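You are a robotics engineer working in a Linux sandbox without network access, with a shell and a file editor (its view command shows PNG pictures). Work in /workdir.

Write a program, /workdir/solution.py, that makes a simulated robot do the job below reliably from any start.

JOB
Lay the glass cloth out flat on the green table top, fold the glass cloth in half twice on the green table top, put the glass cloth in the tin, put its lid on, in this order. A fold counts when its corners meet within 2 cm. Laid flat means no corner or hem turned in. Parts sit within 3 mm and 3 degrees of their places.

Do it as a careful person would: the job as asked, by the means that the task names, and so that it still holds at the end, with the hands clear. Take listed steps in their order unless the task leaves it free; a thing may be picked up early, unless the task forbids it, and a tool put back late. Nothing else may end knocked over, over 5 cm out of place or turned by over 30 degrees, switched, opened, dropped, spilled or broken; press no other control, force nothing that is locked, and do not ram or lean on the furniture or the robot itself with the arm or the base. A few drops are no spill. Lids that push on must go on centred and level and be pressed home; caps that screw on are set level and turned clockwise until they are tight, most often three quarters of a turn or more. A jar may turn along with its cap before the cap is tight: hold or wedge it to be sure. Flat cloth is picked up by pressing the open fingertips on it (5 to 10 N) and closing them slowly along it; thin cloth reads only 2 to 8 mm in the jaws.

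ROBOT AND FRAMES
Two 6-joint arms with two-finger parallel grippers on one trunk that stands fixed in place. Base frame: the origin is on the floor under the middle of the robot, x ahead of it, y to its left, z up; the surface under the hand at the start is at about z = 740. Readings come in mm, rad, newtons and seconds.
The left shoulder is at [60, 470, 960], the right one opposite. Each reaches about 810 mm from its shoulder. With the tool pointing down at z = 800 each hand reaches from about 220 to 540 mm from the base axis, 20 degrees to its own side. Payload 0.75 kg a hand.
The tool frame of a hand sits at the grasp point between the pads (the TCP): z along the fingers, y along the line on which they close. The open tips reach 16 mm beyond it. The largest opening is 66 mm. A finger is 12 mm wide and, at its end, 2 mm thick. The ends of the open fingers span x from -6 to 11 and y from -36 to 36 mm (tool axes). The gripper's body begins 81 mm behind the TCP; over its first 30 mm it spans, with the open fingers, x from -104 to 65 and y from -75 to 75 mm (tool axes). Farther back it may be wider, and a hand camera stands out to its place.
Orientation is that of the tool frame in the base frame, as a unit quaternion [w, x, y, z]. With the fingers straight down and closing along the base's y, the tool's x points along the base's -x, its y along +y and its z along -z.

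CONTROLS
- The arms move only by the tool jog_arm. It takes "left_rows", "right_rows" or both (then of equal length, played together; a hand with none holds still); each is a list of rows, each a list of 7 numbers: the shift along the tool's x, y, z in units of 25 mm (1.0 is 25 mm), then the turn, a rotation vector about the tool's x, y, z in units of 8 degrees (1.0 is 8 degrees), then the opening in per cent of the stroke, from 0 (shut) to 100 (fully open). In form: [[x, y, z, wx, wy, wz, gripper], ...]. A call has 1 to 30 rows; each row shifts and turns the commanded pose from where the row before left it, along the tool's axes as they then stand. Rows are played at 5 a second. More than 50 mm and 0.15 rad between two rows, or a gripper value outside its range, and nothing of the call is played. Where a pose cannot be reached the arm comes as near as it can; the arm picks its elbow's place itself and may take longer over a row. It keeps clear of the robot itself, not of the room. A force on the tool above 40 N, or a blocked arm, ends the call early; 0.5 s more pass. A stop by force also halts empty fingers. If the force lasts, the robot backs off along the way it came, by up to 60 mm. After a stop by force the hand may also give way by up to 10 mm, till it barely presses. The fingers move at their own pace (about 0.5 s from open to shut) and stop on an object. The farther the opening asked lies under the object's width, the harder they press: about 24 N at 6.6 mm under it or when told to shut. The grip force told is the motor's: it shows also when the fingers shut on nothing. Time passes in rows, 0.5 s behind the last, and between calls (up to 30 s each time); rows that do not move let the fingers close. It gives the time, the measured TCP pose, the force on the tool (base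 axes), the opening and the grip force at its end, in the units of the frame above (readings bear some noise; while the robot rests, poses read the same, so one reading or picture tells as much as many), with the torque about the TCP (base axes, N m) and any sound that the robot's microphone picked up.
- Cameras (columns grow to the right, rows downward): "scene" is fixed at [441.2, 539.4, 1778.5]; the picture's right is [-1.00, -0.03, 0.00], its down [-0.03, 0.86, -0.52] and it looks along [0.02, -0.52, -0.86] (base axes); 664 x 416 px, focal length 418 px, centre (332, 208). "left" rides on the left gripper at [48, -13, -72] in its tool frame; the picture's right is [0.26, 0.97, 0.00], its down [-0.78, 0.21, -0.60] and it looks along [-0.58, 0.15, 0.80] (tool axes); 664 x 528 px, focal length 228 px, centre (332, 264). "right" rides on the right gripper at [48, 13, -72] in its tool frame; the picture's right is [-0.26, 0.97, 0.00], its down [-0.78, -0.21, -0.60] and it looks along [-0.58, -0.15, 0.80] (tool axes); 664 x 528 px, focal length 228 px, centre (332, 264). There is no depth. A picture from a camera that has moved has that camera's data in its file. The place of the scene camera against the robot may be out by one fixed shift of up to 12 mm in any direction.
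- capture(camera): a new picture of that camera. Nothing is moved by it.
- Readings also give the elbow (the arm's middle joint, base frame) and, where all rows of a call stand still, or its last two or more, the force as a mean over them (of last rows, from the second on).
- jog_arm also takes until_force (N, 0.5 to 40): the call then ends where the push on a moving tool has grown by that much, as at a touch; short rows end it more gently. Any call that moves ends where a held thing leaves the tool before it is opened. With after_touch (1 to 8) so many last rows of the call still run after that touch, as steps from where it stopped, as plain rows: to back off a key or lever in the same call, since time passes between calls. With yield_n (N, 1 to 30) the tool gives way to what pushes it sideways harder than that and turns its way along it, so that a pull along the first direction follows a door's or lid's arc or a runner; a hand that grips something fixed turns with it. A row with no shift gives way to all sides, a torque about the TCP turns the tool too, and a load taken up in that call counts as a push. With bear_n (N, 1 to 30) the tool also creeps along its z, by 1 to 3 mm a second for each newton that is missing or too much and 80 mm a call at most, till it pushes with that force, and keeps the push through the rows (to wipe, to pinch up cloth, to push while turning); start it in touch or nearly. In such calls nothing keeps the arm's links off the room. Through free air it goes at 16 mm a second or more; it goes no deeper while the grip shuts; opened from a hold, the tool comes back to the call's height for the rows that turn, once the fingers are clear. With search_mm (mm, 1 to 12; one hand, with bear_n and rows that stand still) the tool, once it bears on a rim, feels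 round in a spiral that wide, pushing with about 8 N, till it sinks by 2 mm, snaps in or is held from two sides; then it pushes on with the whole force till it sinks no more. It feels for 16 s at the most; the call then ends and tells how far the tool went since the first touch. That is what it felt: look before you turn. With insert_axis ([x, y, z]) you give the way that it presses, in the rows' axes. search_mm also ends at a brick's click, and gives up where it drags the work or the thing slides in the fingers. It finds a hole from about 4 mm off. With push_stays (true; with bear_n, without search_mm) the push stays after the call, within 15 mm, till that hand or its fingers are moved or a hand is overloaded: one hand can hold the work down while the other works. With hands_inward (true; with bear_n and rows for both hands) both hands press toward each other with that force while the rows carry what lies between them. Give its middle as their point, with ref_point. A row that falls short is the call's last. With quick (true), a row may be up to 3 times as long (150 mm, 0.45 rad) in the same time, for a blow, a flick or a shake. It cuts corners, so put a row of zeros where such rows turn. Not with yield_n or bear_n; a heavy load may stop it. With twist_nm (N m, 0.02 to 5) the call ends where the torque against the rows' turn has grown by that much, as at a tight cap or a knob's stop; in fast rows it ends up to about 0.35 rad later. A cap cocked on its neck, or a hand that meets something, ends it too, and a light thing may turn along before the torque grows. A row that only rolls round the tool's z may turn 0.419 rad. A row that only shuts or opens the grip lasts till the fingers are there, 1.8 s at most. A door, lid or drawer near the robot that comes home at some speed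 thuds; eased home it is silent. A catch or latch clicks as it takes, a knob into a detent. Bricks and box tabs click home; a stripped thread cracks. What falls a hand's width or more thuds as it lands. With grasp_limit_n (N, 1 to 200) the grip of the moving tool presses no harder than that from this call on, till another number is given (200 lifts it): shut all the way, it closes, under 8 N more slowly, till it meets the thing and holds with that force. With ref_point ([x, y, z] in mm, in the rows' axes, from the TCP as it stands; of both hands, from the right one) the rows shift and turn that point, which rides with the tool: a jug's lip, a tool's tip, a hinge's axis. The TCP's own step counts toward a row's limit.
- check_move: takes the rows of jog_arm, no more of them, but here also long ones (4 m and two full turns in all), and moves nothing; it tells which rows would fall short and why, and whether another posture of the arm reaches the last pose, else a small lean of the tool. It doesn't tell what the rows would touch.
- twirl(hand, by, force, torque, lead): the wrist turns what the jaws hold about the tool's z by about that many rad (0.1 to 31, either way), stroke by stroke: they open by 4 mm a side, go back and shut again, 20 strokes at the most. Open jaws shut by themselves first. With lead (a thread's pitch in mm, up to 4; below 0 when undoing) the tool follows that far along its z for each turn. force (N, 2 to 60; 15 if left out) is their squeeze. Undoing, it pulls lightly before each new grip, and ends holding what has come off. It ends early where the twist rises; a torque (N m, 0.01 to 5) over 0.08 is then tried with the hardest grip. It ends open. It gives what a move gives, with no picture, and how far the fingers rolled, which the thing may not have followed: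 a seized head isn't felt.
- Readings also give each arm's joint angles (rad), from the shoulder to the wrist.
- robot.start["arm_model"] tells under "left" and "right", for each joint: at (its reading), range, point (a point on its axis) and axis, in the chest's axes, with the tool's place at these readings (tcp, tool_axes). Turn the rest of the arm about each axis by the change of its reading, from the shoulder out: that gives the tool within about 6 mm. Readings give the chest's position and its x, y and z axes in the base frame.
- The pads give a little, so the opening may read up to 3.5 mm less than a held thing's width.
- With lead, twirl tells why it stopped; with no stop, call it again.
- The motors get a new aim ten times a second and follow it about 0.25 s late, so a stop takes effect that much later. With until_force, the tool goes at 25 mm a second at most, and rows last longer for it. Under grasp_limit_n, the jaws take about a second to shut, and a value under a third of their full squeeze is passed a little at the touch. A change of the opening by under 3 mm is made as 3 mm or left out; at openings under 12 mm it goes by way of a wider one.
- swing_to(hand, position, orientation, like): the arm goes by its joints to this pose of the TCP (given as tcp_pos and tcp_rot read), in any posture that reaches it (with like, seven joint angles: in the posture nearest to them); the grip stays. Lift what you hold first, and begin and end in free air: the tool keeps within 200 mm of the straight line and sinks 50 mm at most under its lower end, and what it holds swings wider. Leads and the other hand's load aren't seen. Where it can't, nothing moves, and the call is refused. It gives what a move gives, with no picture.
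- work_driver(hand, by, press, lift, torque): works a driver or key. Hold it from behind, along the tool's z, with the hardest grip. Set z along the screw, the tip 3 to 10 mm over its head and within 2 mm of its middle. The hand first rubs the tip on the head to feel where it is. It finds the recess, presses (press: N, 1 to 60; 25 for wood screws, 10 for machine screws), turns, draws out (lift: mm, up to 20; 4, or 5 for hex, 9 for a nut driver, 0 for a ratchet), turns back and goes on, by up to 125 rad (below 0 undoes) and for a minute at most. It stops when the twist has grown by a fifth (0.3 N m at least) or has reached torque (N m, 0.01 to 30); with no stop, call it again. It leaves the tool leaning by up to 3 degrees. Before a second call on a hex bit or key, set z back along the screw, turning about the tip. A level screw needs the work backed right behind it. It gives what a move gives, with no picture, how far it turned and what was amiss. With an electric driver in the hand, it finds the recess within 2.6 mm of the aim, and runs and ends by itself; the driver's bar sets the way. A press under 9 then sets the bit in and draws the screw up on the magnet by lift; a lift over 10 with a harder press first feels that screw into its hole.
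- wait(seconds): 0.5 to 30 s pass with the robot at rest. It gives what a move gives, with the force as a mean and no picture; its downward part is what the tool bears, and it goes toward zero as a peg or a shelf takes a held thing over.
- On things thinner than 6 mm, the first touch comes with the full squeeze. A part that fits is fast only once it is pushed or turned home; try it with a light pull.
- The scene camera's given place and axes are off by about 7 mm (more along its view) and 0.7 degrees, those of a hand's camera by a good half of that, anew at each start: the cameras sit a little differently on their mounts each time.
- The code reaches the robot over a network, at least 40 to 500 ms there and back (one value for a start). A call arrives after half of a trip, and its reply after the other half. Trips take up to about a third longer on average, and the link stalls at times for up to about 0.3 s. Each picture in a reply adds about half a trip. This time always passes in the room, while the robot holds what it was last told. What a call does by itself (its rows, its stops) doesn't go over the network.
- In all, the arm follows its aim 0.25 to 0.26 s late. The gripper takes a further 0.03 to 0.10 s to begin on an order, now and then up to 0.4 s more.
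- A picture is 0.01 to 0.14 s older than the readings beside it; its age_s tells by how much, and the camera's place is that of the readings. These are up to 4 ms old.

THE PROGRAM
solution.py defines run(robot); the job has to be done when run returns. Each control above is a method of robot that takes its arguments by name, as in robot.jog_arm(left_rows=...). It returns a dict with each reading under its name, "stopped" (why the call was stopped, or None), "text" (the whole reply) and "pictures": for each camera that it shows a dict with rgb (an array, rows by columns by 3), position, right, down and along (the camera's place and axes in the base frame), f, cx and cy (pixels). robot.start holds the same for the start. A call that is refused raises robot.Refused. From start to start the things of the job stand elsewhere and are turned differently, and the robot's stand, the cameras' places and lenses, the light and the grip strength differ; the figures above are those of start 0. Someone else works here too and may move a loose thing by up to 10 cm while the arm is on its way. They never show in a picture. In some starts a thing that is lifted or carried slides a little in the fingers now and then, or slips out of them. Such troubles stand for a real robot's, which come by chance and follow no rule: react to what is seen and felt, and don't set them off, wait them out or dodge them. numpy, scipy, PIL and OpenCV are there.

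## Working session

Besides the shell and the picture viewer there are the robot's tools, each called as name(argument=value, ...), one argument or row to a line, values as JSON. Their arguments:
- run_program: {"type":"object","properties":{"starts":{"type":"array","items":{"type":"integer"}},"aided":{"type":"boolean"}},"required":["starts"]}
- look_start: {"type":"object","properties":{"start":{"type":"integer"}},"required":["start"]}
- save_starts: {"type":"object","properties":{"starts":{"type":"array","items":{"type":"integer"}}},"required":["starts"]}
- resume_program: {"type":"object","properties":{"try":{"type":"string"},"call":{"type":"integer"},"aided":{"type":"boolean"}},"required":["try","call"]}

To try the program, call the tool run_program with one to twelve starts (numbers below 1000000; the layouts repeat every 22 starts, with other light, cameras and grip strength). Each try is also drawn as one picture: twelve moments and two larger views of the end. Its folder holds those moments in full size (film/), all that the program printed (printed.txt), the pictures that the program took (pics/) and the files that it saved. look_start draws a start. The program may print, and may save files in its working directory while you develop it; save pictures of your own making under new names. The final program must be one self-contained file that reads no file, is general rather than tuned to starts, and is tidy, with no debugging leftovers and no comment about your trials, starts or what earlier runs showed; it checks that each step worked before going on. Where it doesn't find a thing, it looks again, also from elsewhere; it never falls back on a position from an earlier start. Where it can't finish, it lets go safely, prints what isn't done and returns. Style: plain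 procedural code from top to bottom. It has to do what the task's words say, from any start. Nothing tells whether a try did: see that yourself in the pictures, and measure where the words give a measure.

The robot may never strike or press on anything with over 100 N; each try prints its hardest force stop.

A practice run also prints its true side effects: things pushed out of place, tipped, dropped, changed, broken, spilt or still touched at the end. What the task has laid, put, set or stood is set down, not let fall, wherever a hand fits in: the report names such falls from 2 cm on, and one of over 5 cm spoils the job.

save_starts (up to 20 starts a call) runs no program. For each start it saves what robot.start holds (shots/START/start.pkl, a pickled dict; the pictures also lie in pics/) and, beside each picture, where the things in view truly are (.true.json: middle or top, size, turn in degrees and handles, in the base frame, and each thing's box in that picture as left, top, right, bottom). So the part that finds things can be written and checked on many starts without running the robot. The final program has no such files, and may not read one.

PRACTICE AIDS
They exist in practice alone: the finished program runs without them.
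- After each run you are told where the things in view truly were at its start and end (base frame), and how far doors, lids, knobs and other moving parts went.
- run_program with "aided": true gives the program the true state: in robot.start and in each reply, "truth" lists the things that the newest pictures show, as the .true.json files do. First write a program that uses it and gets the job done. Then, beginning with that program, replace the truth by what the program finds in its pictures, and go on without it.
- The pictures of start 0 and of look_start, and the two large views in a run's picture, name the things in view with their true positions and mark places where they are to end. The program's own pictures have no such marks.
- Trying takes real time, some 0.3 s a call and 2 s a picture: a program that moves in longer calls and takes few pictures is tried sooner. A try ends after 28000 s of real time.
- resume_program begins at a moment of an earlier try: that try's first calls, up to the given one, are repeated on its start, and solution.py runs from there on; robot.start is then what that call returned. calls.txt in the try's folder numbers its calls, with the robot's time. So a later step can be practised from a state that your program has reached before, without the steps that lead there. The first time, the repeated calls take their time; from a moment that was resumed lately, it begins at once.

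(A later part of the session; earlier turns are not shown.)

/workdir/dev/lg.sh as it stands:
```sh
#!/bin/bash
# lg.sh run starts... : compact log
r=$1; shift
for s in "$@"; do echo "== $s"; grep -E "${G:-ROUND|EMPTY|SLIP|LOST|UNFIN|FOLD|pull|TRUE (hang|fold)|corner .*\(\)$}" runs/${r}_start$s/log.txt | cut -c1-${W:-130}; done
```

```bash
cd /workdir; G='SETUP|ROUND|EMPTY|SLIP|UNFIN|smooth|PAIRS (HANG|LAID|TIN|INTIN|PADT)|grips|^ *[0-9.]+ lay |pull|SLIDE' W=90 dev/lg.sh 040 7 9 10 13 16 18
```

```text
== 7
  0.0 SETUP (2 66.0 0.00 17.0) (25.0 25.0)
 17.8 ROUND 0 0 area 0.26
 17.8 pull left [427.3 104.0] [362.3 216.6]
 61.4 ROUND 0 1 area 0.48
 95.3 SLIPPED left=([437.2 135.6 1138.1] 2.00) right=([440.0 -67.5 1131.1] 0.00)
114.9 ROUND 0 2 area 0.28
114.9 pull right [406.6 -12.9] [471.6 -125.5]
161.3 ROUND 0 3 area 0.34
198.9 lay 680.0 268.0
218.5 ROUND 0 4 area 0.95
250.6 lay 175.0 610.0
270.5 ROUND 0 5 area 1.02
270.5 smooth right=([622.2 -159.8] 50.5 hd 36 tl 16 ro 0)
290.2 ROUND 0 6 area 0.97
325.8 lay 700.0 268.0
345.4 ROUND 0 7 area 1.00
380.0 lay 175.0 610.0
405.0 ROUND 0 8 area 0.91
433.0 EMPTY (right)
453.8 EMPTY (right)
482.8 lay 700.0 268.0
505.0 ROUND 0 9 area 0.98
533.8 lay 175.0 610.0
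557.5 ROUND 0 10 area 1.04
557.5 UNFINISHED debug time limit
== 9
  0.0 SETUP (2 52.0 0.00 17.0) (25.0 25.0)
 76.2 ROUND 0 0 area 0.23
 76.2 pull right [359.6 -120.1] [337.0 7.9]
117.4 ROUND 0 1 area 0.30
155.3 lay 680.0 268.0
177.9 ROUND 0 2 area 1.00
211.8 lay 700.0 268.0
232.4 ROUND 0 3 area 1.04
257.5 grips (2.40 2.40) 333.4
264.9 PAIRS HANG (5 14)
264.9 grips (2.40 2.40)
271.6 PAIRS LAID (2 3)
276.7 PAIRS HANG (6 9)
276.7 grips (2.40 2.40)
283.5 PAIRS LAID (1 2)
291.0 ROUND 1 3 area 0.53
354.9 grips (6.0 2.40) 128.8
362.9 PAIRS HANG (35 66 85 87 95 101)
362.9 grips (3.8 2.40)
369.4 PAIRS LAID (26 43 46 95 99 119)
374.0 PAIRS HANG (40 76 98 98 105 119)
374.0 grips (4.1 2.40)
380.5 PAIRS LAID (28 45 64 82 107 134)
391.6 ROUND 2 3 area 0.31
426.2 lay 660.0 268.0
449.0 ROUND 0 4 area 0.36
481.7 lay 660.0 268.0
505.6 ROUND 0 5 area 0.49
545.1 lay 700.0 268.0
563.2 ROUND 0 6 area 0.94
563.2 UNFINISHED debug time limit
== 10
  0.0 SETUP (2 66.0 0.00 17.0) (0.00 25.0)
 29.0 ROUND 0 0 area 0.25
 29.0 pull right [398.5 -87.0] [375.9 -215.0]
 64.6 ROUND 0 1 area 0.40
102.5 lay 700.0 268.0
122.7 ROUND 0 2 area 1.00
148.8 lay 169.5 610.0
166.3 ROUND 0 3 area 1.05
190.6 grips (2.60 1.90) 344.0
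196.7 PAIRS HANG (3 29)
196.7 grips (2.60 1.90)
202.6 PAIRS LAID (9 18)
207.4 PAIRS HANG (2 4)
207.4 grips (2.60 1.90)
213.3 PAIRS LAID (16 18)
220.0 ROUND 1 3 area 0.53
267.4 grips (8.1 4.1) 141.4
274.1 PAIRS HANG (31 51 82 95 112 125)
274.1 grips (8.1 4.1)
279.5 PAIRS LAID (35 68 76 110 118 151)
283.6 PAIRS HANG (29 56 88 109 116 138)
283.6 grips (8.1 3.7)
288.9 PAIRS LAID (35 63)
300.4 ROUND 2 3 area 0.32
331.2 lay 700.0 268.0
350.3 ROUND 0 4 area 0.30
377.7 lay 700.0 268.0
398.6 ROUND 0 5 area 0.30
398.6 pull right [246.3 -45.1] [345.9 -128.7]
432.8 ROUND 0 6 area 0.30
432.8 pull left [303.9 57.4] [368.9 170.0]
466.7 ROUND 0 7 area 0.32
491.0 EMPTY (left)
515.1 lay 700.0 268.0
538.4 ROUND 0 8 area 0.60
538.4 UNFINISHED debug time limit
== 13
  0.0 SETUP (2 52.0 0.00 17.0) (0.00 25.0)
 27.3 ROUND 0 0 area 0.22
 27.3 pull left [323.5 -33.0] [346.0 95.1]
 65.1 ROUND 0 1 area 0.28
 87.5 EMPTY (right)
111.6 lay 700.0 268.0
127.0 ROUND 0 2 area 1.03
147.8 EMPTY (left)
160.7 grips (2.40 2.40) 334.1
166.5 PAIRS HANG (8 17)
166.5 grips (2.40 2.20)
171.9 PAIRS LAID (7 11)
176.4 PAIRS HANG (11 35)
176.4 grips (2.40 2.20)
181.6 PAIRS LAID (4 10)
187.6 ROUND 1 2 area 0.53
243.7 grips (4.6 3.5) 132.9
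250.2 PAIRS HANG (6 18 20 21 27 33)
250.2 grips (2.60 3.2)
255.3 PAIRS LAID (2 9 17 20 24 27)
259.2 PAIRS HANG (6 15 19 24 26 31)
259.2 grips (2.60 3.0)
264.2 PAIRS LAID (5 9 19 24 25 29)
273.8 ROUND 2 2 area 0.27
297.0 ROUND 2 2 area 0.27
319.1 PAIRS PADTAKEN (5 16 20 25 27 29)
319.1 grips 5.4
324.4 PAIRS INTIN (5 16 17 31 34 46)
324.4 grips 5.4
330.0 PAIRS TIN (5 15 16 30 33 44)
== 16
  0.0 SETUP (2 66.0 0.00 17.0) (25.0 25.0)
 37.9 ROUND 0 0 area 0.25
 37.9 pull left [483.3 50.3] [582.9 -33.3]
 64.0 EMPTY (left)
 85.4 EMPTY (left)
119.1 ROUND 0 1 area 0.31
161.5 lay 640.0 268.0
180.6 ROUND 0 2 area 0.88
215.2 lay 520.0 268.0
232.2 ROUND 0 3 area 0.69
270.9 lay 520.0 268.0
287.8 ROUND 0 4 area 0.66
326.2 lay 520.0 268.0
343.4 ROUND 0 5 area 0.61
376.6 lay 520.0 268.0
393.6 ROUND 0 6 area 0.69
431.6 lay 520.0 268.0
448.8 ROUND 0 7 area 0.71
484.9 lay 660.0 268.0
503.1 ROUND 0 8 area 0.92
536.2 lay 520.0 268.0
553.4 ROUND 0 9 area 0.70
553.4 UNFINISHED debug time limit
== 18
  0.0 SETUP (2 52.0 0.00 17.0) (25.0 25.0)
 28.1 ROUND 0 0 area 0.20
 28.1 pull right [402.1 -138.1] [379.5 -10.1]
 62.7 ROUND 0 1 area 0.24
 62.7 pull right [317.7 -110.1] [340.3 -238.1]
 97.4 ROUND 0 2 area 0.26
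129.3 lay 700.0 268.0
145.3 ROUND 0 3 area 1.02
175.3 lay 177.9 610.0
191.8 ROUND 0 4 area 1.06
212.3 grips (2.20 2.20) 336.6
217.9 PAIRS HANG (16 16)
217.9 grips (2.20 2.20)
223.2 PAIRS LAID (6 15)
227.6 PAIRS HANG (20 22)
227.6 grips (2.20 2.20)
232.9 PAIRS LAID (5 15)
238.9 ROUND 1 4 area 0.54
288.2 grips (2.90 1.90) 142.2
294.5 PAIRS HANG (42 80 87 88 103 130)
294.5 grips (2.60 1.80)
299.5 PAIRS LAID (42 62 84 104 137 176)
303.4 PAIRS HANG (29 37 71 81 95 96)
303.4 grips (2.60 1.60)
308.4 PAIRS LAID (34 49 57 74 91 126)
319.4 ROUND 2 4 area 0.31
346.8 lay 640.0 268.0
365.7 ROUND 0 5 area 0.34
392.4 lay 640.0 268.0
411.4 ROUND 0 6 area 0.35
438.2 lay 640.0 268.0
462.7 ROUND 0 7 area 0.37
489.9 lay 660.0 268.0
507.7 ROUND 0 8 area 0.52
528.8 lay 680.0 268.0
545.5 ROUND 0 9 area 0.97
545.5 UNFINISHED debug time limit
```

```bash
cd /workdir; for s in 0 2 4 10 5 13 1 9 18; do echo == $s; awk '/ROUND 1 /{f=1} /ROUND 2 /{f=0} f' runs/040_start$s/log.txt | grep -E 'stripe|closed|lifted|TRUE (survey|taken|LAID|deeper)|ends' | cut -c1-150 | awk '!/stripe/ || n++<0 {print}' ; done
```

```text
== 0
429.4 ends 0.28 1.05
449.9 closed left=([3.7 -2.91 6.6] 4.9) right=([3.9 1.73 3.6] 4.6)
451.5 lifted (4.2 4.6)
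451.5 TRUE taken open 0.42 top 776.0 ((530 20 741) (400 -239 741) (407 -244 747) (523 23 743))
462.9 TRUE LAID open 0.23 top 781.0 ((454 -126 747) (449 -125 747) (446 -132 741) (457 -116 746))
471.6 TRUE LAID open 0.22 top 782.0 ((454 -126 747) (448 -126 747) (446 -131 741) (457 -116 746))
480.8 TRUE survey open 0.25 top 762.0 ((455 -124 747) (450 -125 747) (448 -130 741) (459 -115 748))
== 2
401.7 ends 1.45 0.13
427.6 closed left=([2.36 -0.56 3.4] 5.0) right=([3.9 2.70 7.9] 4.3)
429.2 lifted (3.8 4.3)
429.2 TRUE taken open 0.42 top 772.0 ((431 248 741) (538 -31 741) (540 -29 744) (432 244 744))
443.8 TRUE LAID open 0.23 top 783.0 ((459 125 741) (460 123 742) (454 136 744) (436 136 742))
454.5 TRUE LAID open 0.23 top 782.0 ((461 123 741) (464 117 741) (455 135 744) (439 133 741))
471.8 TRUE survey open 0.26 top 770.0 ((461 123 741) (464 117 741) (455 134 744) (439 133 741))
== 4
263.2 ends 1.33 0.19
301.8 closed left=([3.3 -0.62 5.6] 9.4) right=([7.0 0.01 3.4] 3.5)
303.8 lifted (9.1 3.5)
303.8 TRUE deeper open 0.44 top 769.0 ((404 241 758) (515 -46 745) (512 -57 743) (401 240 749))
320.8 closed left=([2.40 -1.62 5.5] 4.5) right=([7.0 1.10 3.4] 5.2)
322.7 lifted (4.2 5.2)
322.7 TRUE taken open 0.42 top 773.0 ((401 239 758) (509 -31 744) (504 -54 745) (398 239 749))
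338.8 TRUE LAID open 0.24 top 781.0 ((445 138 745) (456 118 748) (482 86 748) (453 133 741))
350.7 TRUE LAID open 0.24 top 779.0 ((440 141 743) (454 121 748) (479 92 743) (448 138 741))
366.8 TRUE survey open 0.28 top 758.0 ((440 141 744) (456 119 747) (480 91 742) (448 138 741))
== 10
220.0 ends 1.78 0.32
248.7 closed left=([1.85 -0.64 3.7] 4.8) right=([4.9 -0.86 -1.13] 5.5)
250.4 lifted (4.4 2.60)
250.4 TRUE deeper open 0.43 top 770.0 ((415 238 745) (515 -49 742) (529 -31 741) (420 240 750))
265.5 closed left=([-0.41 -0.15 2.79] 8.5) right=([-0.73 -2.70 -1.91] 4.1)
267.4 lifted (8.1 4.1)
267.4 TRUE taken open 0.42 top 777.0 ((394 233 746) (515 -38 743) (529 -15 741) (398 235 750))
279.5 TRUE LAID open 0.28 top 791.0 ((445 28 744) (504 -5 742) (455 138 741) (457 103 743))
288.9 TRUE LAID open 0.28 top 790.0 ((442 2 744) (504 -9 741) (453 139 741) (456 104 743))
300.4 TRUE survey open 0.32 top 776.0 ((441 1 744) (504 -8 741) (454 139 741) (456 103 742))
== 5
379.5 ends 1.82 0.28
401.4 closed left=([2.03 -2.78 6.0] 4.6) right=([2.36 4.3 2.91] 7.8)
403.0 lifted (4.6 4.6)
403.0 TRUE taken open 0.44 top 763.0 ((399 235 741) (522 -57 741) (530 -44 741) (403 236 743))
413.9 TRUE LAID open 0.25 top 774.0 ((449 131 743) (485 104 741) (469 128 741) (434 137 742))
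422.5 TRUE LAID open 0.26 top 774.0 ((451 130 744) (486 100 741) (470 124 741) (436 134 742))
430.3 TRUE survey open 0.28 top 768.0 ((451 128 744) (486 98 741) (469 123 741) (436 133 741))
== 13
187.6 ends 0.61 1.77
212.5 closed left=([8.3 -1.40 7.6] 3.2) right=([0.03 1.62 3.4] 7.0)
214.1 lifted (3.0 4.3)
214.1 TRUE deeper open 0.43 top 766.0 ((522 40 741) (421 -234 741) (432 -231 748) (525 38 742))
227.7 closed left=([7.2 -2.50 8.0] 6.6) right=([0.61 0.81 3.5] 6.6)
229.3 lifted (2.90 4.0)
229.3 TRUE deeper open 0.41 top 784.0 ((521 29 741) (437 -225 741) (453 -216 747) (522 27 742))
242.1 closed left=([7.2 -2.98 7.6] 5.0) right=([0.60 1.04 3.5] 3.7)
243.7 lifted (4.6 3.5)
243.7 TRUE taken open 0.41 top 793.0 ((529 14 741) (448 -213 741) (462 -207 748) (529 3 741))
255.3 TRUE LAID open 0.23 top 794.0 ((440 -134 749) (438 -135 748) (423 -153 741) (424 -144 743))
264.2 TRUE LAID open 0.23 top 793.0 ((444 -129 751) (440 -131 750) (426 -149 741) (425 -141 744))
273.8 TRUE survey open 0.26 top 772.0 ((448 -132 750) (444 -134 750) (430 -151 741) (432 -144 744))
== 1
229.6 ends 1.81 0.30
258.1 closed left=([2.84 -1.97 4.6] 5.1) right=([5.4 0.47 2.70] 4.9)
260.0 lifted (2.30 4.6)
260.0 TRUE deeper open 0.47 top 765.0 ((386 249 741) (515 -72 741) (528 -43 741) (386 247 752))
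273.6 closed left=([2.14 -2.07 4.5] 4.9) right=([7.8 -0.40 2.67] 4.4)
275.3 lifted (2.50 4.2)
275.3 TRUE deeper open 0.44 top 770.0 ((370 235 741) (504 -68 741) (520 -30 741) (371 232 752))
299.4 closed left=([1.00 -2.63 4.4] 2.30) right=([6.6 0.33 2.56] 5.7)
301.2 lifted (2.30 3.6)
301.2 TRUE taken open 0.44 top 775.0 ((371 240 741) (495 -69 741) (516 -15 741) (373 236 752))
313.4 TRUE LAID open 0.27 top 780.0 ((474 44 741) (496 19 745) (434 141 741) (426 73 741))
322.9 TRUE LAID open 0.27 top 780.0 ((475 31 741) (494 -4 748) (434 141 741) (425 72 741))
332.6 TRUE survey open 0.31 top 770.0 ((474 33 741) (494 -2 748) (432 141 741) (424 73 741))
== 9
291.0 ends 0.33 1.23
317.3 closed left=([3.8 -1.15 6.4] 7.7) right=([-0.82 2.28 3.5] 3.6)
319.4 lifted (6.7 3.6)
319.4 TRUE deeper open 0.44 top 763.0 ((531 45 743) (447 -249 741) (447 -249 743) (531 34 743))
334.6 closed left=([4.4 0.23 6.2] 6.7) right=([0.07 2.16 3.5] 7.7)
336.7 lifted (6.0 2.40)
336.7 TRUE deeper open 0.45 top 762.0 ((525 53 744) (444 -252 741) (447 -248 741) (525 44 743))
352.7 closed left=([4.6 0.81 6.3] 7.2) right=([0.71 2.64 3.6] 5.3)
354.9 lifted (6.0 2.40)
354.9 TRUE taken open 0.45 top 761.0 ((524 54 744) (444 -253 741) (448 -248 741) (524 48 744))
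369.4 TRUE LAID open 0.29 top 768.0 ((514 -32 752) (434 -90 741) (451 -133 744) (469 -115 741))
380.5 TRUE LAID open 0.29 top 768.0 ((513 -14 754) (454 -70 741) (454 -134 744) (471 -112 741))
391.6 TRUE survey open 0.31 top 766.0 ((523 -14 754) (464 -75 741) (467 -134 744) (482 -111 741))
== 18
238.9 ends 0.33 1.80
259.3 closed left=([10.4 -2.18 6.5] 4.6) right=([0.28 1.79 2.90] 4.2)
260.9 lifted (4.6 2.40)
260.9 TRUE deeper open 0.45 top 759.0 ((514 57 741) (437 -245 742) (449 -241 752) (515 51 743))
270.9 closed left=([5.1 -0.68 5.8] 3.0) right=([1.24 0.78 2.04] 1.90)
272.7 lifted (3.0 1.90)
272.7 TRUE deeper open 0.45 top 763.0 ((499 66 741) (430 -243 743) (443 -239 753) (501 57 743))
286.4 closed left=([3.6 -0.48 5.8] 4.8) right=([1.50 0.31 2.24] 4.6)
288.2 lifted (2.90 1.90)
288.2 TRUE taken open 0.45 top 767.0 ((494 71 741) (431 -241 742) (443 -237 752) (496 58 743))
299.5 TRUE LAID open 0.28 top 780.0 ((492 31 780) (497 -44 742) (445 -134 741) (466 -98 741))
308.4 TRUE LAID open 0.28 top 776.0 ((465 -18 752) (486 -62 745) (441 -141 741) (469 -91 741))
319.4 TRUE survey open 0.30 top 777.0 ((465 -18 751) (485 -62 745) (438 -141 741) (468 -91 741))
```

```bash
cd /workdir; cat dev/cp.py; cat dev/rounds.py; ls runs/040_start0 | tr '\n' ' ' | cut -c1-1500
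```

```text
# cp.py out cols scale run:start:time+cam[:...]  first picture of that camera at or after the time
import sys; sys.path.insert(0,'/workdir/dev')
import dl,cv2,numpy as np
ims=[]; sc=float(sys.argv[3])
for a in sys.argv[4:]:
    run,s,*ts=a.split(':'); caps=dl.load('/workdir/runs/%s_start%s'%(run,s))
    for t in ts:
        h={'l':'left','r':'right','s':'scene'}[t[-1]]
        c=[c for c in caps if c['cam']==h and c['read']['time']>=float(t[:-1])-.06][0]; im=c['pic']['rgb']
        im=cv2.resize(im[30:300,200:540],(664,528),interpolation=cv2.INTER_CUBIC) if h=='scene' else im
        im=cv2.resize(im,None,fx=sc,fy=sc,interpolation=cv2.INTER_AREA)
        cv2.putText(im,'%s %.0f%s'%(s,c['read']['time'],h[0]),(2,12),0,.45,(255,255,0),1); ims.append(im)
dl.grid(ims,int(sys.argv[2]),sys.argv[1])
import sys,glob,cv2,numpy as np
run,out,sc,n=sys.argv[1],sys.argv[2],float(sys.argv[3]),int(sys.argv[4]); rows=[]
for s in sys.argv[5:]:
    s,*k=s.split(':'); k=int(k[0]) if k else 0
    ims=[]
    fs=sorted(glob.glob('/workdir/runs/%s_start%s/d*.png'%(run,s)))
    pick=[]
    for i,f in enumerate(fs):
        if f.endswith('_round.png'): pick.append(fs[i+1] if i+1<len(fs) and fs[i+1].endswith('survey.png') else f)
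    for j,f in list(enumerate(pick))[k:k+n]:
        im=cv2.resize(cv2.imread(f)[35:295,35:295],None,fx=sc,fy=sc,interpolation=cv2.INTER_AREA); cv2.putText(im,'%s:%d'%(s,j),(2,12),0,.42,(0,255,255),1); ims.append(im)
    ims+= [ims[0]*0]*(n-len(ims)); rows.append(np.hstack(ims))
cv2.imwrite('/workdir/view/%s.png'%out,np.vstack(rows))
calls.txt caps.pkl d001_round.png d002_survey.png d003_hoverr.png d004_round.png d005_survey.png d006_hoverl.png d007_hoverr.png d008_round.png d009_survey.png d010_hoverl.png d011_hoverr.png d012_round.png d013_survey.png d014_earl.png d015_round.png d016_survey.png d017_hoverl.png d018_hoverr.png d019_round.png d020_survey.png d021_hoverl.png d022_hoverr.png d023_round.png d024_survey.png d025_earr.png d026_round.png d027_survey.png d028_hoverl.png d029_hoverr.png d030_round.png d031_survey.png d032_hoverl.png d033_hoverr.png d034_round.png d035_hoverl.png d036_hoverr.png d037_round.png d038_hoverl.png d039_hoverr.png d040_round.png d041_round.png d042_hoverr.png d043_tin.png film film.png log.txt pics printed.txt solution.py state_r0.pkl state_r1.pkl state_r10.pkl state_r11.pkl state_r12.pkl state_r2.pkl state_r3.pkl state_r4.pkl state_r5.pkl state_r6.pkl state_r7.pkl state_r8.pkl state_r9.pkl 
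```

```bash
cd /workdir; python3 dev/cp.py a 4 0.7 040:0:451.5l:451.5r:457.9l:457.9r:480.8l:480.8r 040:5:403.0l:403.0r:409.1l:409.1r:430.3l:430.3r; ls view | head -50
```

```text
a.png
b.png
c.png
ears.png
edge.png
f2a.png
f2b.png
gap.png
heaps.png
out.png
r039a.png
r039b.png
scenes0.png
scenes1.png
scenes2.png
scenes3.png
```

View /workdir/view/a.png

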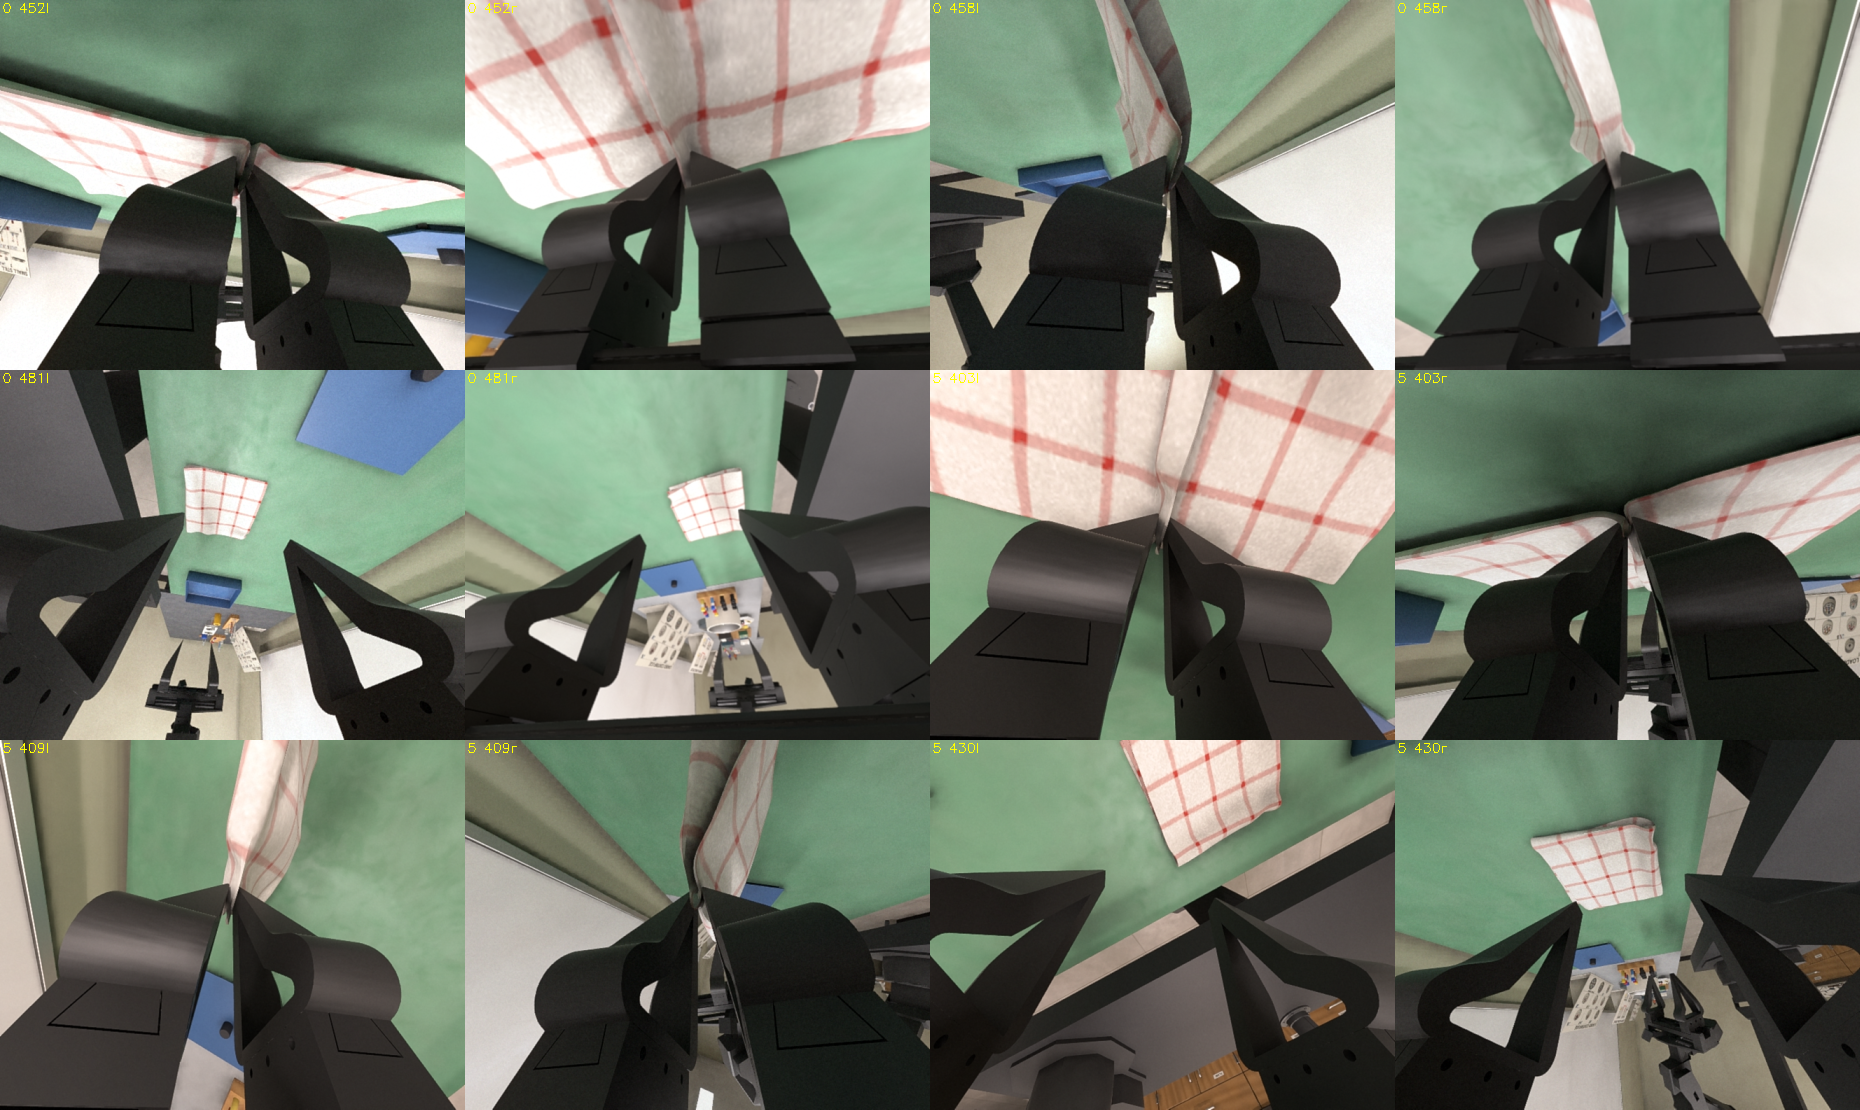

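```bash
cd /workdir; ls runs | tr '\n' ' '; for i in 11 12 13 14; do echo "#### x$i"; cat dev/x$i.py; done | cut -c1-220
```

```text
003_start1 004_start1 004_start10 004_start3 004_start4 005_start0 005_start1 005_start10 005_start2 005_start3 005_start4 005_start5 005_start6 005_start7 005_start8 005_start9 006_start11 006_start12 006_start13 006_start14 006_start15 006_start16 006_start17 006_start18 006_start19 006_start20 006_start21 007_start1 007_start6 007_start8 008_start0 008_start1 008_start13 008_start16 008_start18 008_start2 008_start20 008_start3 008_start4 008_start5 008_start7 008_start9 009_start3 010_start3 011_start3 012_start0 012_start1 012_start13 012_start16 012_start18 012_start2 012_start20 012_start3 012_start4 012_start5 012_start7 012_start9 013_start0 013_start1 013_start13 013_start16 013_start18 013_start2 013_start20 013_start3 013_start4 013_start5 013_start7 013_start9 014_start9 015_start9 016_start9 017_start9 018_start5 019_start9 020_start9 021_start9 022_start9 023_start9 024_start9 025_start9 026_start9 027_start9 028_start9 029_start0 029_start1 029_start10 029_start13 029_start16 029_start18 029_start2 029_start3 029_start4 029_start5 029_start6 029_start7 030_start9 031_start9 032_start9 033_start9 034_start9 035_start9 036_start9 037_start9 038_start9 039_start0 039_start1 039_start10 039_start13 039_start16 039_start18 039_start2 039_start3 039_start4 039_start5 039_start7 039_start9 040_start0 040_start1 040_start10 040_start13 040_start16 040_start18 040_start2 040_start3 040_start4 040_start5 040_start7 040_start9 #### x11

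FLAT_TRIES=8
def round_hook(attempt,faults): return faults
def pairs(tag):
    c=true_cloth(tag,True); d=lambda i,j: round(float(np.linalg.norm(c[i]-c[j])))
    print(tag,c.astype(int).tolist(),'03',d(0,3),'12',d(1,2),'01',d(0,1),'23',d(2,3),'02',d(0,2),'13',d(1,3))
def run(robot):
    resume(robot,'/workdir/runs/013_start9/state_flat.pkl')
    view=table_view([snap(c) for c in HANDS+('scene',)],np.array([425.,-80]),330,1.5)
    nl,nr,fr,fl=rectangle(view,0)
    fold(nl,nr,1,330.,-85.); pairs('fold1')
    view=survey(np.array([420.,-85])); draw('fold1',view); dump_state('fold1')
    twist(view['centre'],90,np.array([445.,-85])); pairs('twist')
    view=survey(np.array([440.,-85])); draw('twist',view); dump_state('twist')
    nl,nr,fr,fl=rectangle(view,0)
    fold(nl,nr,2,280.,-85.); pairs('fold2')
    view=survey(np.array([370.,-85])); draw('fold2',view); dump_state('fold2')
    put_in_tin(view); pairs('tin'); snap('right')
    travel({"right": viewpoint("right", at(state['tin'], TIN_RIM), 380)}); snap('right'); dump_state('tin')
#### x12

FLAT_TRIES=8
def run(robot):
    resume(robot,'/workdir/runs/013_start9/state_flat.pkl')
    view=table_view([snap(c) for c in HANDS+('scene',)],np.array([425.,-80]),330,1.5)
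    globals()['is_folded']=(lambda f: lambda *a: f(*a) or True)(is_folded)
    view=fold_twice(view)
    put_in_tin(view); pairs('TIN'); snap('right')
    travel({"right": viewpoint("right", at(state['tin'], TIN_RIM), 380)}); snap('right'); dump_state('tin')
    put_lid_on()
#### x13
_D['limit']=620
#### x14
def run(robot):
    resume(robot,'/workdir/runs/013_start9/state_flat.pkl'); state.update(failed=[],hung=0,pulls=0,done=0)
    v=variant('x14'); note('WALL',_tm.strftime('%H:%M:%S'))
    view=table_view([snap(c) for c in HANDS+('scene',)],np.array([425.,-80]),330,1.5)
    first=(np.array([300.,-22.]),32.,52.)
    view=survey(fold(rectangle(view,0),first)); draw('round',view); pairs('FOLD1'); dump_state('strip')
    if v%2==0:
        strip=rectangle(view,first[1]-90)
        c=fold_at_middle(strip,np.array([365.,-45]),180.)
    else:
        c=fold(rectangle(view,first[1]-90),(np.array([280.,-10.]),0.,70.),doubled='right')
    view=survey(c); draw('round',view); pairs('FOLD2'); dump_state('pad'); note('WALL',_tm.strftime('%H:%M:%S'))
```

```bash
cd /workdir; for r in 019 020 021 022 023 024 025 026 027 028 030 031 032 033; do echo "== $r"; cat runs/${r}_start9/printed.txt 2>/dev/null | cut -c1-170 | head -8; grep -E 'PAIRS|VARIANT|SLIP|grips' runs/${r}_start9/log.txt | cut -c1-100 | head -12; done; cat dev/parts_v6/p6.py | head -120
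```

```text
== 019
{'hinge': True, 'care': 0.8, 'arch': 1.0} True
after [[234, 82, 741], [277, -264, 743], [293, -246, 759], [253, 78, 745]] 03 20 12 29 01 349 23 327
221.7 VARIANT 0
== 020
{'hinge': False, 'care': 0.8, 'arch': 1.0} True
after [[206, 89, 742], [214, -243, 751], [270, -250, 759], [261, 85, 755]] 03 57 12 57 01 332 23 335
221.7 VARIANT 1
== 021
{'hinge': True, 'care': 0.8, 'arch': 1.0} True
after [[201, 75, 740], [265, -265, 747], [277, -248, 765], [263, 76, 748]] 03 63 12 28 01 346 23 325
221.7 VARIANT 2
== 022
fold1 03 28 12 43 01 327 23 351 02 351 13 330
fold2 03 35 12 45 01 24 23 10 02 41 13 41
tin 03 28 12 85 01 38 23 97 02 106 13 55
== 023
(3, 44.0, 0, 0) far-near L -6 R 7 after L 333 R 317 top 760
(8, 44.0, 0, 0) far-near L -22 R -18 after L 322 R 271 top 765
(0, 44.0, 0, 2) far-near L -3 R 21 after L 279 R 256 top 760
(-5, 44.0, 0, 2) far-near L 9 R -8 after L 270 R 256 top 758
== 024
taken t246 span 329 L near 160 far 158 gap 317 | R near 148 far 170 gap 316
tent14 t251 span 345 L near 159 far 151 gap 298 | R near 159 far 195 gap 342
tent24 t254 span 350 L near 158 far 149 gap 291 | R near 167 far 191 gap 343
mid24 t258 span 356 L near 148 far 137 gap 171 | R near 203 far 224 gap 340
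hang24 t262 span 356 L near 163 far 163 gap 12 | R near 275 far 294 gap 325
hang12 t265 span 348 L near 163 far 164 gap 13 | R near 282 far 297 gap 322
start t268 span 349 L near 161 far 162 gap 11 | R near 331 far 275 gap 305
half t272 span 348 L near 112 far 111 gap 42 | R near 231 far 281 gap 305
== 025
span 328.36104302566804
175 [(150, 165), (100, 112), (50, 60), (20, 32), (0, 14)]
   out t261 hands [[476, 76, 903], [474, -246, 905]] c [[458, 77, 907], [478, -243, 923], [307, -261, 745], [302, 90, 743]] gap 227 247
   mid t266 hands [[359, 80, 786], [358, -247, 792]] c [[341, 80, 792], [360, -244, 811], [306, -261, 745], [302, 90, 743]] gap 63 87
   end t268 hands [[314, 80, 747], [314, -246, 753]] c [[296, 81, 753], [316, -244, 772], [299, -262, 743], [295, 91, 741]] gap 16 38
175 [(150, 150), (100, 95), (50, 48), (20, 25), (0, 14)]
   out t277 hands [[474, 79, 904], [478, -243, 908]] c [[456, 80, 907], [481, -239, 927], [307, -264, 745], [294, 86, 743]] gap 231 253
   mid t281 hands [[352, 80, 773], [358, -247, 780]] c [[334, 80, 779], [360, -245, 799], [307, -265, 745], [293, 86, 743]] gap 55 78
== 026
Traceback (most recent call last):
  File "solution.py", line 1545, in run
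    fold(nl,nr,1,330.,-85.); pairs('fold1')
    ~~~~^^^^^^^^^^^^^^^^^^^
== 027
fold1 [[376, 88, 742], [374, -248, 753], [378, -258, 741], [383, 97, 741]] 03 11 12 16 01 336 23 355 02 346 13 345
twist [[252, -102, 743], [558, -231, 753], [572, -233, 742], [249, -92, 741]] 03 11 12 18 01 332 23 352 02 346 13 339
fold2 [[364, -201, 754], [361, -200, 741], [344, -194, 744], [353, -190, 745]] 03 18 12 18 01 13 23 10 02 23 13 13
tin [[342, -579, 760], [467, -460, 745], [327, -574, 752], [344, -574, 759]] 03 5 12 181 01 173 23 18 02 18 13 168
== 028
278.5 PAIRS FOLD1 (11 19)
300.4 PAIRS TWIST (12 18)
380.4 PAIRS FOLD2 (78 107 112 120 170 185)
411.9 PAIRS PADHANG (84 116 122 125 134 216)
417.2 PAIRS OVERTIN (88 111 114 115 132 211)
423.1 PAIRS INTIN (53 75 100 125 137 163)
428.1 PAIRS TIN (54 71 100 122 137 164)
== 030
221.7 VARIANT 0
287.6 PAIRS FOLD1 (6 16)
340.5 PAIRS FOLD2 (18 184 191 202 235 244)
== 031
221.7 VARIANT 1
286.3 PAIRS FOLD1 (2 17)
358.6 PAIRS FOLD2 (41 67 91 180 212 252)
== 032
221.7 VARIANT 0
259.0 PAIRS HANG (31 44)
265.1 PAIRS LAID (17 37)
270.3 PAIRS HANG (33 35)
270.3 PAIRS LAID (35 45)
279.6 PAIRS HANG (36 100 266 272 278 285)
279.6 PAIRS LAID (36 91)
297.9 PAIRS FOLD1 (35 104 263 271 311 314)
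306.8 PAIRS FOLD2 (35 104 263 271 311 314)
== 033
221.7 VARIANT 1
253.0 grips (2.40 2.40) 331.7
259.4 PAIRS HANG (18 21)
259.4 grips (2.40 2.40)
266.2 PAIRS LAID (8 8)
273.7 PAIRS FOLD1 (8 9)
299.8 grips (3.1 6.7) 125.8
306.7 PAIRS HANG (8 16 17 22 23 30)
306.7 grips (3.1 6.2)
312.4 PAIRS LAID (8 11 13 15 17 17)
323.2 PAIRS FOLD2 (7 11 13 15 17 17)
353.8 PAIRS PADHANG (7 18 21 22 26 38)

# ---------------------------------------------------------------- folding


def plan_lays():
    """For each fold: where the cloth hangs, the bearing it is dragged toward and how far on its free end lands.

    The first lies askew, so that both hands get at one end of the strip; the second
    lies by the tin, so that the right hand gets at the closed corner.
    """
    edge = beside_tin()
    first = (np.array([355.0, -112.0]), 45.0, 52.0) if edge < -230 else (np.array([319.0, edge + 312]), -33.0, 52.0)
    return first, (np.array([250.0, max(edge + 190, -80.0)]), -15.0, 80.0)


def centre_of(lay):
    origin, angle, landing = lay
    return origin + (landing + CLOTH / 4) * direction(angle)


def ways_out(hand, angle):
    """The directions in which the hand's corner points when the cloth runs from it toward that bearing."""
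    return np.array([direction(angle + 180), direction(angle + SIDE[hand] * 90)])


def corner_near(shots, expected, ways):
    """The place of the cloth's corner that points along both ways, or None if it is not in view."""
    view = table_view(shots, expected, 100, 0.7)
    if view["outline"] is None or view["seen"].sum() < 15:
        return None
    edge = view["outline"][view["seen"]] @ ways.T
    corner = np.percentile(edge[distance(edge, edge[np.argmax(edge @ [1.4, 1])]) < 30], 92, axis=0)
    beside = ((corner + [[6, -4], [-4, 6]]) @ ways - view["origin"]) / view["cell"]
    cols, rows = np.clip(beside, 0, len(view["known"]) - 1).astype(int).T
    draw("near", view, [corner @ ways])  #D
    return corner @ ways if view["known"][rows, cols].all() else None


def overhang(hand, spot, angle):
    """How far a pinched corner lies beyond the fingertips, along each of its ways out."""
    shot, ways = state["pressed"][hand], ways_out(hand, angle)
    corner = corner_near([shot], tip_in(shot) + [20, 20] @ ways, ways)
    usual = np.full(2, distance(pinch_place(spot), spot["place"]) / np.sqrt(2))
    return usual if corner is None else np.clip(ways @ (corner - tip_in(shot)), usual - 14, usual + 14)


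def lay_double(lay, span, held_by, shares):
    """Drag half of the hanging cloth out and bring the held corners back onto the free ones.

    If the free end comes to lie askew, the cloth is lifted again and the hands allow for it.
    Shares tell how much each hand's corner counts. Returns whether the cloth was held to the end.
    """
    origin, angle, landing = lay
    frame, sides = np.array([direction(angle), direction(angle + 90)]), np.array([1.0, -1.0])
    abreast_by, drop = sides * span / 2, CLOTH - held_by[:, 0]

    def stations(*steps):
        return [{hand: at(origin + place @ frame, TABLE + z) for hand, place, z in zip(HANDS, places, heights)}
                for places, heights in steps]

    def hanging(ahead, above):
        return np.c_[[ahead] * 2, abreast_by], drop + above + sides * slant / 2

    def free_corners(expected):
        shots = [snap(hand) for hand in HANDS]
        found = [corner_near(shots, origin + place @ frame, ways_out(hand, angle))
                 for hand, place in zip(HANDS, expected)]
        off = [frame @ (corner - origin) - place for corner, place in zip(found, expected) if corner is not None]
        note("free", [c is not None and frame @ (c - origin) for c in found], [c is not None and c for c in found])  #D
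        return expected + (np.array(off) if off else 0), len(off) == 2

    def returning(ends, short, z):
        return ends + short * np.c_[[1, 1], (abreast_by - ends[:, 1]) / 130], z * (drop - 152) / 174

    def ends_for(corners):
        aside = shares @ (corners[:, 1] - sides * held_by[:, 1] - abreast_by)
        return np.c_[corners[:, 0] + held_by[:, 0] + 3, aside + abreast_by]

    slant, expected = 0.0, np.c_[[landing] * 2, abreast_by + sides * (held_by[:, 1] + 8)]
    for attempt in range(3):
        if not (carry(stations(hanging(30, 65), hanging(0, 45)), 220)
                and carry(stations(hanging(7, 28), hanging(landing + 52, -42), hanging(landing + 162, -152)), 200)):
            return False
        corners, sure = free_corners(expected)
        aside, (skew, stretch) = (corners - expected)[:, 1].mean(), sides @ (corners - expected)
        true_cloth("out", True); note("OUT", attempt, sure, "aside", aside, "skew", skew, "stretch", stretch)  #D
        if attempt == 2 or sure and abs(aside) < 20 and abs(skew) < 10 + span / 20 and abs(stretch) < 18:
            break
        slant -= 0.9 * aside * span / drop.mean()
        carry(stations(hanging(170, -90), hanging(90, 0)), 200)
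    ends = ends_for(corners)
    if not carry(stations(*(returning(ends, *step) for step in ((108, 170), (64, 126), (26, 74)))), 150):
        return False
    lag = np.array([frame @ (pose_of(hand)[0] - aim_of(hand)[0])[:2] for hand in HANDS])
    ends = ends_for(free_corners(corners)[0])
    true_cloth("mid", True)  #D
    held = carry(stations(returning(ends - lag, 9, 40), (ends - lag, [17, 17])), 110)
    note("END", "lag", lag, "miss", np.array([frame @ (pose_of(hand)[0][:2] - origin) for hand in HANDS]) - ends); true_cloth("end", True)  #D
    return held


def fold(corners, lay, doubled=None):
    """Hang the cloth by its two near corners and lay it double.

    The hand named by doubled has two loose corners to pinch. Returns about where the cloth lies then, or None.
    """
    spots = {hand: corner_spot(corner, 1 + (hand == doubled), True, 1 + (hand == doubled))
             for hand, corner in zip(HANDS, corners)}
    if not take(spots):
        return None
    origin, angle, _ = lay
    lie = bearing(corners[0]["place"] - corners[1]["place"]) - 90
    held_by = np.array([overhang(hand, spots[hand], lie) for hand in HANDS])
    span, middle = hands_apart() - 1, (pose_of("left")[0][:2] + pose_of("right")[0][:2]) / 2
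    note("HELD", held_by, "span", span, "side", corners[0]["side"]); true_cloth("taken", True); [snap(hand) for hand in HANDS]  #D
    lifting = []
    for share, z in ((0, 60), (0.1, 200), (0.3, 330), (0.65, 390)):
        centre = middle + share * (origin + 30 * direction(angle) - middle) + (1 - share) * z / 4 * direction(lie)
        run = direction(lie + 90 + share * wrapped(angle - lie))
        lifting.append({hand: at(centre + SIDE[hand] * (span - 6) / 2 * run, TABLE + z) for hand in HANDS})
```

```bash
cd /workdir; for s in 0 1 2 4 5 7 10 18; do echo == $s; grep -E 'lay 1|TRUE (hang|dip|survey)|flat\?' runs/040_start$s/log.txt | awk '/lay 1/{n=4;next} n>0{print;n--}' | cut -c1-170; done
```

```text
== 0
150.6 TRUE hang open 0.16 top 1124.0 ((196 134 846) (175 -196 781) (175 -243 1115) (151 76 1091))
152.1 TRUE dip open 0.15 top 1014.0 ((172 133 736) (163 -193 673) (175 -244 1004) (150 77 982))
169.4 TRUE survey open 0.97 top 753.0 ((302 141 753) (274 -201 750) (624 -231 745) (585 94 741))
169.4 flat? ([357.7 357.2 354.8 344.2] [13.1 5.2 5.5 23.8] [2.04 2.08 10.3 4.9])
260.6 TRUE hang open 0.15 top 1112.0 ((181 98 799) (175 -248 803) (173 -247 1102) (162 79 1089))
262.1 TRUE dip open 0.14 top 1002.0 ((174 96 687) (162 -249 695) (171 -249 992) (161 80 977))
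274.5 TRUE survey open 0.95 top 753.0 ((275 91 749) (287 -255 753) (595 -273 741) (597 83 741))
274.5 flat? ([357.1 335.0 355.9 338.4] [4.7 11.1 -2.58 3.3] [2.62 1.58 1.83 0.94])
325.7 TRUE hang open 0.15 top 1114.0 ((179 124 822) (175 -226 797) (172 -239 1103) (165 82 1092))
327.2 TRUE dip open 0.14 top 1003.0 ((174 123 709) (168 -226 688) (172 -242 992) (165 82 979))
339.2 TRUE survey open 0.95 top 753.0 ((281 114 749) (288 -235 753) (602 -241 741) (620 103 741))
339.2 flat? ([358.4 335.2 356.7 336.1] [3.2 9.3 -1.36 9.8] [2.48 1.03 3.8 1.44])
== 1
150.3 TRUE hang open 0.14 top 1119.0 ((182 198 820) (193 -151 795) (176 -156 1102) (186 153 1119))
152.0 TRUE dip open 0.14 top 1009.0 ((183 199 710) (184 -152 687) (175 -154 994) (184 155 1009))
165.1 TRUE survey open 0.98 top 749.0 ((284 198 741) (260 -156 746) (613 -175 741) (628 173 749))
165.1 flat? ([357.7 352.5 353.2 346.9] [2.95 2.98 1.39 3.9] [1.28 1.51 2.22 1.46])
488.8 TRUE hang open 0.15 top 1121.0 ((165 -82 1086) (175 117 1094) (191 146 793) (175 -183 815))
490.5 TRUE dip open 0.14 top 1011.0 ((163 -82 976) (173 118 987) (178 152 686) (184 -179 705))
503.2 TRUE survey open 0.93 top 766.0 ((547 -85 742) (604 150 741) (252 142 746) (289 -187 757))
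503.2 flat? ([384.0 355.5 302.7 361.8] [6.7 42.0 26.7 5.7] [3.2 19.7 1.34 1.36])
== 2
208.2 TRUE hang open 0.15 top 1121.0 ((193 208 812) (198 -126 797) (184 -159 1110) (192 162 1108))
210.3 TRUE dip open 0.13 top 1012.0 ((192 209 703) (190 -129 687) (183 -160 1003) (191 162 998))
225.4 TRUE survey open 0.99 top 755.0 ((278 199 748) (277 -141 755) (611 -175 743) (630 173 741))
225.4 flat? ([354.2 353.0 354.5 351.5] [4.7 14.7 -2.33 9.6] [2.09 2.74 1.25 2.23])
== 4
178.6 TRUE hang open 0.12 top 1114.0 ((182 152 1097) (183 -170 1101) (205 -205 812) (198 135 789))
181.1 TRUE dip open 0.12 top 1005.0 ((179 153 987) (181 -171 992) (195 -210 703) (191 136 681))
197.7 TRUE survey open 0.98 top 751.0 ((611 194 747) (641 -150 743) (292 -190 741) (265 160 741))
197.7 flat? ([357.3 352.1 353.0 352.4] [6.8 5.0 4.9 1.23] [3.8 1.40 3.3 1.16])
== 5
210.5 TRUE hang open 0.16 top 1117.0 ((184 185 808) (182 -125 797) (178 -75 1043) (181 148 1103))
212.0 TRUE dip open 0.13 top 1009.0 ((187 190 702) (205 -139 693) (180 -75 934) (180 150 995))
225.5 TRUE survey open 0.84 top 768.0 ((264 177 741) (282 -144 741) (532 -91 741) (616 184 741))
225.5 flat? False
306.2 TRUE hang open 0.15 top 1119.0 ((183 215 796) (201 -135 798) (184 -115 1101) (177 183 1099))
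307.7 TRUE dip open 0.14 top 1009.0 ((185 217 689) (179 -137 685) (183 -116 990) (176 183 991))
321.0 TRUE survey open 1.00 top 750.0 ((254 210 746) (273 -143 750) (625 -120 741) (605 226 741))
321.0 flat? ([356.3 359.7 359.9 352.5] [3.8 3.3 6.8 3.4] [2.88 1.17 3.3 2.16])
== 7
252.9 TRUE hang open 0.14 top 1114.0 ((195 -150 801) (158 -115 1087) (179 170 1109) (186 176 780))
255.2 TRUE dip open 0.13 top 1006.0 ((185 -151 691) (163 -115 978) (178 172 1000) (169 175 672))
270.5 TRUE survey open 0.97 top 752.0 ((275 -160 741) (592 -123 741) (608 201 748) (265 179 751))
270.5 flat? ([336.3 344.8 360.7 360.2] [6.9 -1.34 25.7 5.3] [1.99 1.86 2.86 2.27])
382.4 TRUE hang open 0.16 top 1119.0 ((165 -100 1102) (177 -120 815) (197 214 801) (176 172 1100))
384.7 TRUE dip open 0.16 top 1008.0 ((164 -102 991) (175 -121 703) (192 214 691) (175 173 989))
405.0 TRUE survey open 0.87 top 761.0 ((587 -123 742) (340 -132 761) (324 206 741) (598 180 742))
405.0 flat? ([357.9 303.0 350.9 317.2] [6.9 20.2 9.8 5.4] [2.57 2.94 2.55 1.83])
536.2 TRUE hang open 0.12 top 1124.0 ((170 -107 1123) (175 -115 791) (182 219 780) (156 173 1106))
538.5 TRUE dip open 0.12 top 1015.0 ((170 -108 1014) (168 -112 684) (170 219 672) (156 174 995))
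557.5 TRUE survey open 1.00 top 760.0 ((613 -129 752) (268 -118 757) (257 217 741) (595 196 760))
== 10
151.0 TRUE hang open 0.16 top 1122.0 ((199 163 828) (202 -164 806) (184 -151 1104) (189 152 1103))
152.7 TRUE dip open 0.14 top 1012.0 ((198 169 713) (193 -163 695) (185 -151 995) (188 153 992))
166.3 TRUE survey open 1.00 top 753.0 ((271 176 741) (288 -178 741) (640 -161 741) (623 187 743))
166.3 flat? ([352.8 345.3 357.4 364.1] [8.3 0.41 2.53 7.2] [3.3 1.50 2.40 1.09])
== 18
177.4 TRUE hang open 0.13 top 1115.0 ((184 92 785) (187 -255 797) (189 -247 1110) (182 70 1094))
179.0 TRUE dip open 0.12 top 1005.0 ((187 93 675) (178 -254 687) (188 -249 1000) (179 70 982))
191.8 TRUE survey open 1.00 top 747.0 ((254 86 741) (268 -266 746) (618 -258 744) (610 91 741))
191.8 flat? ([361.2 351.9 359.4 354.9] [2.98 5.8 2.18 3.3] [2.05 1.18 2.18 0.88])
```

```bash
cd /workdir; python3 dev/rounds.py 040 a 0.72 10 0 1 2 4 5 7 9 10 16 18
```

```text
(no output)
```

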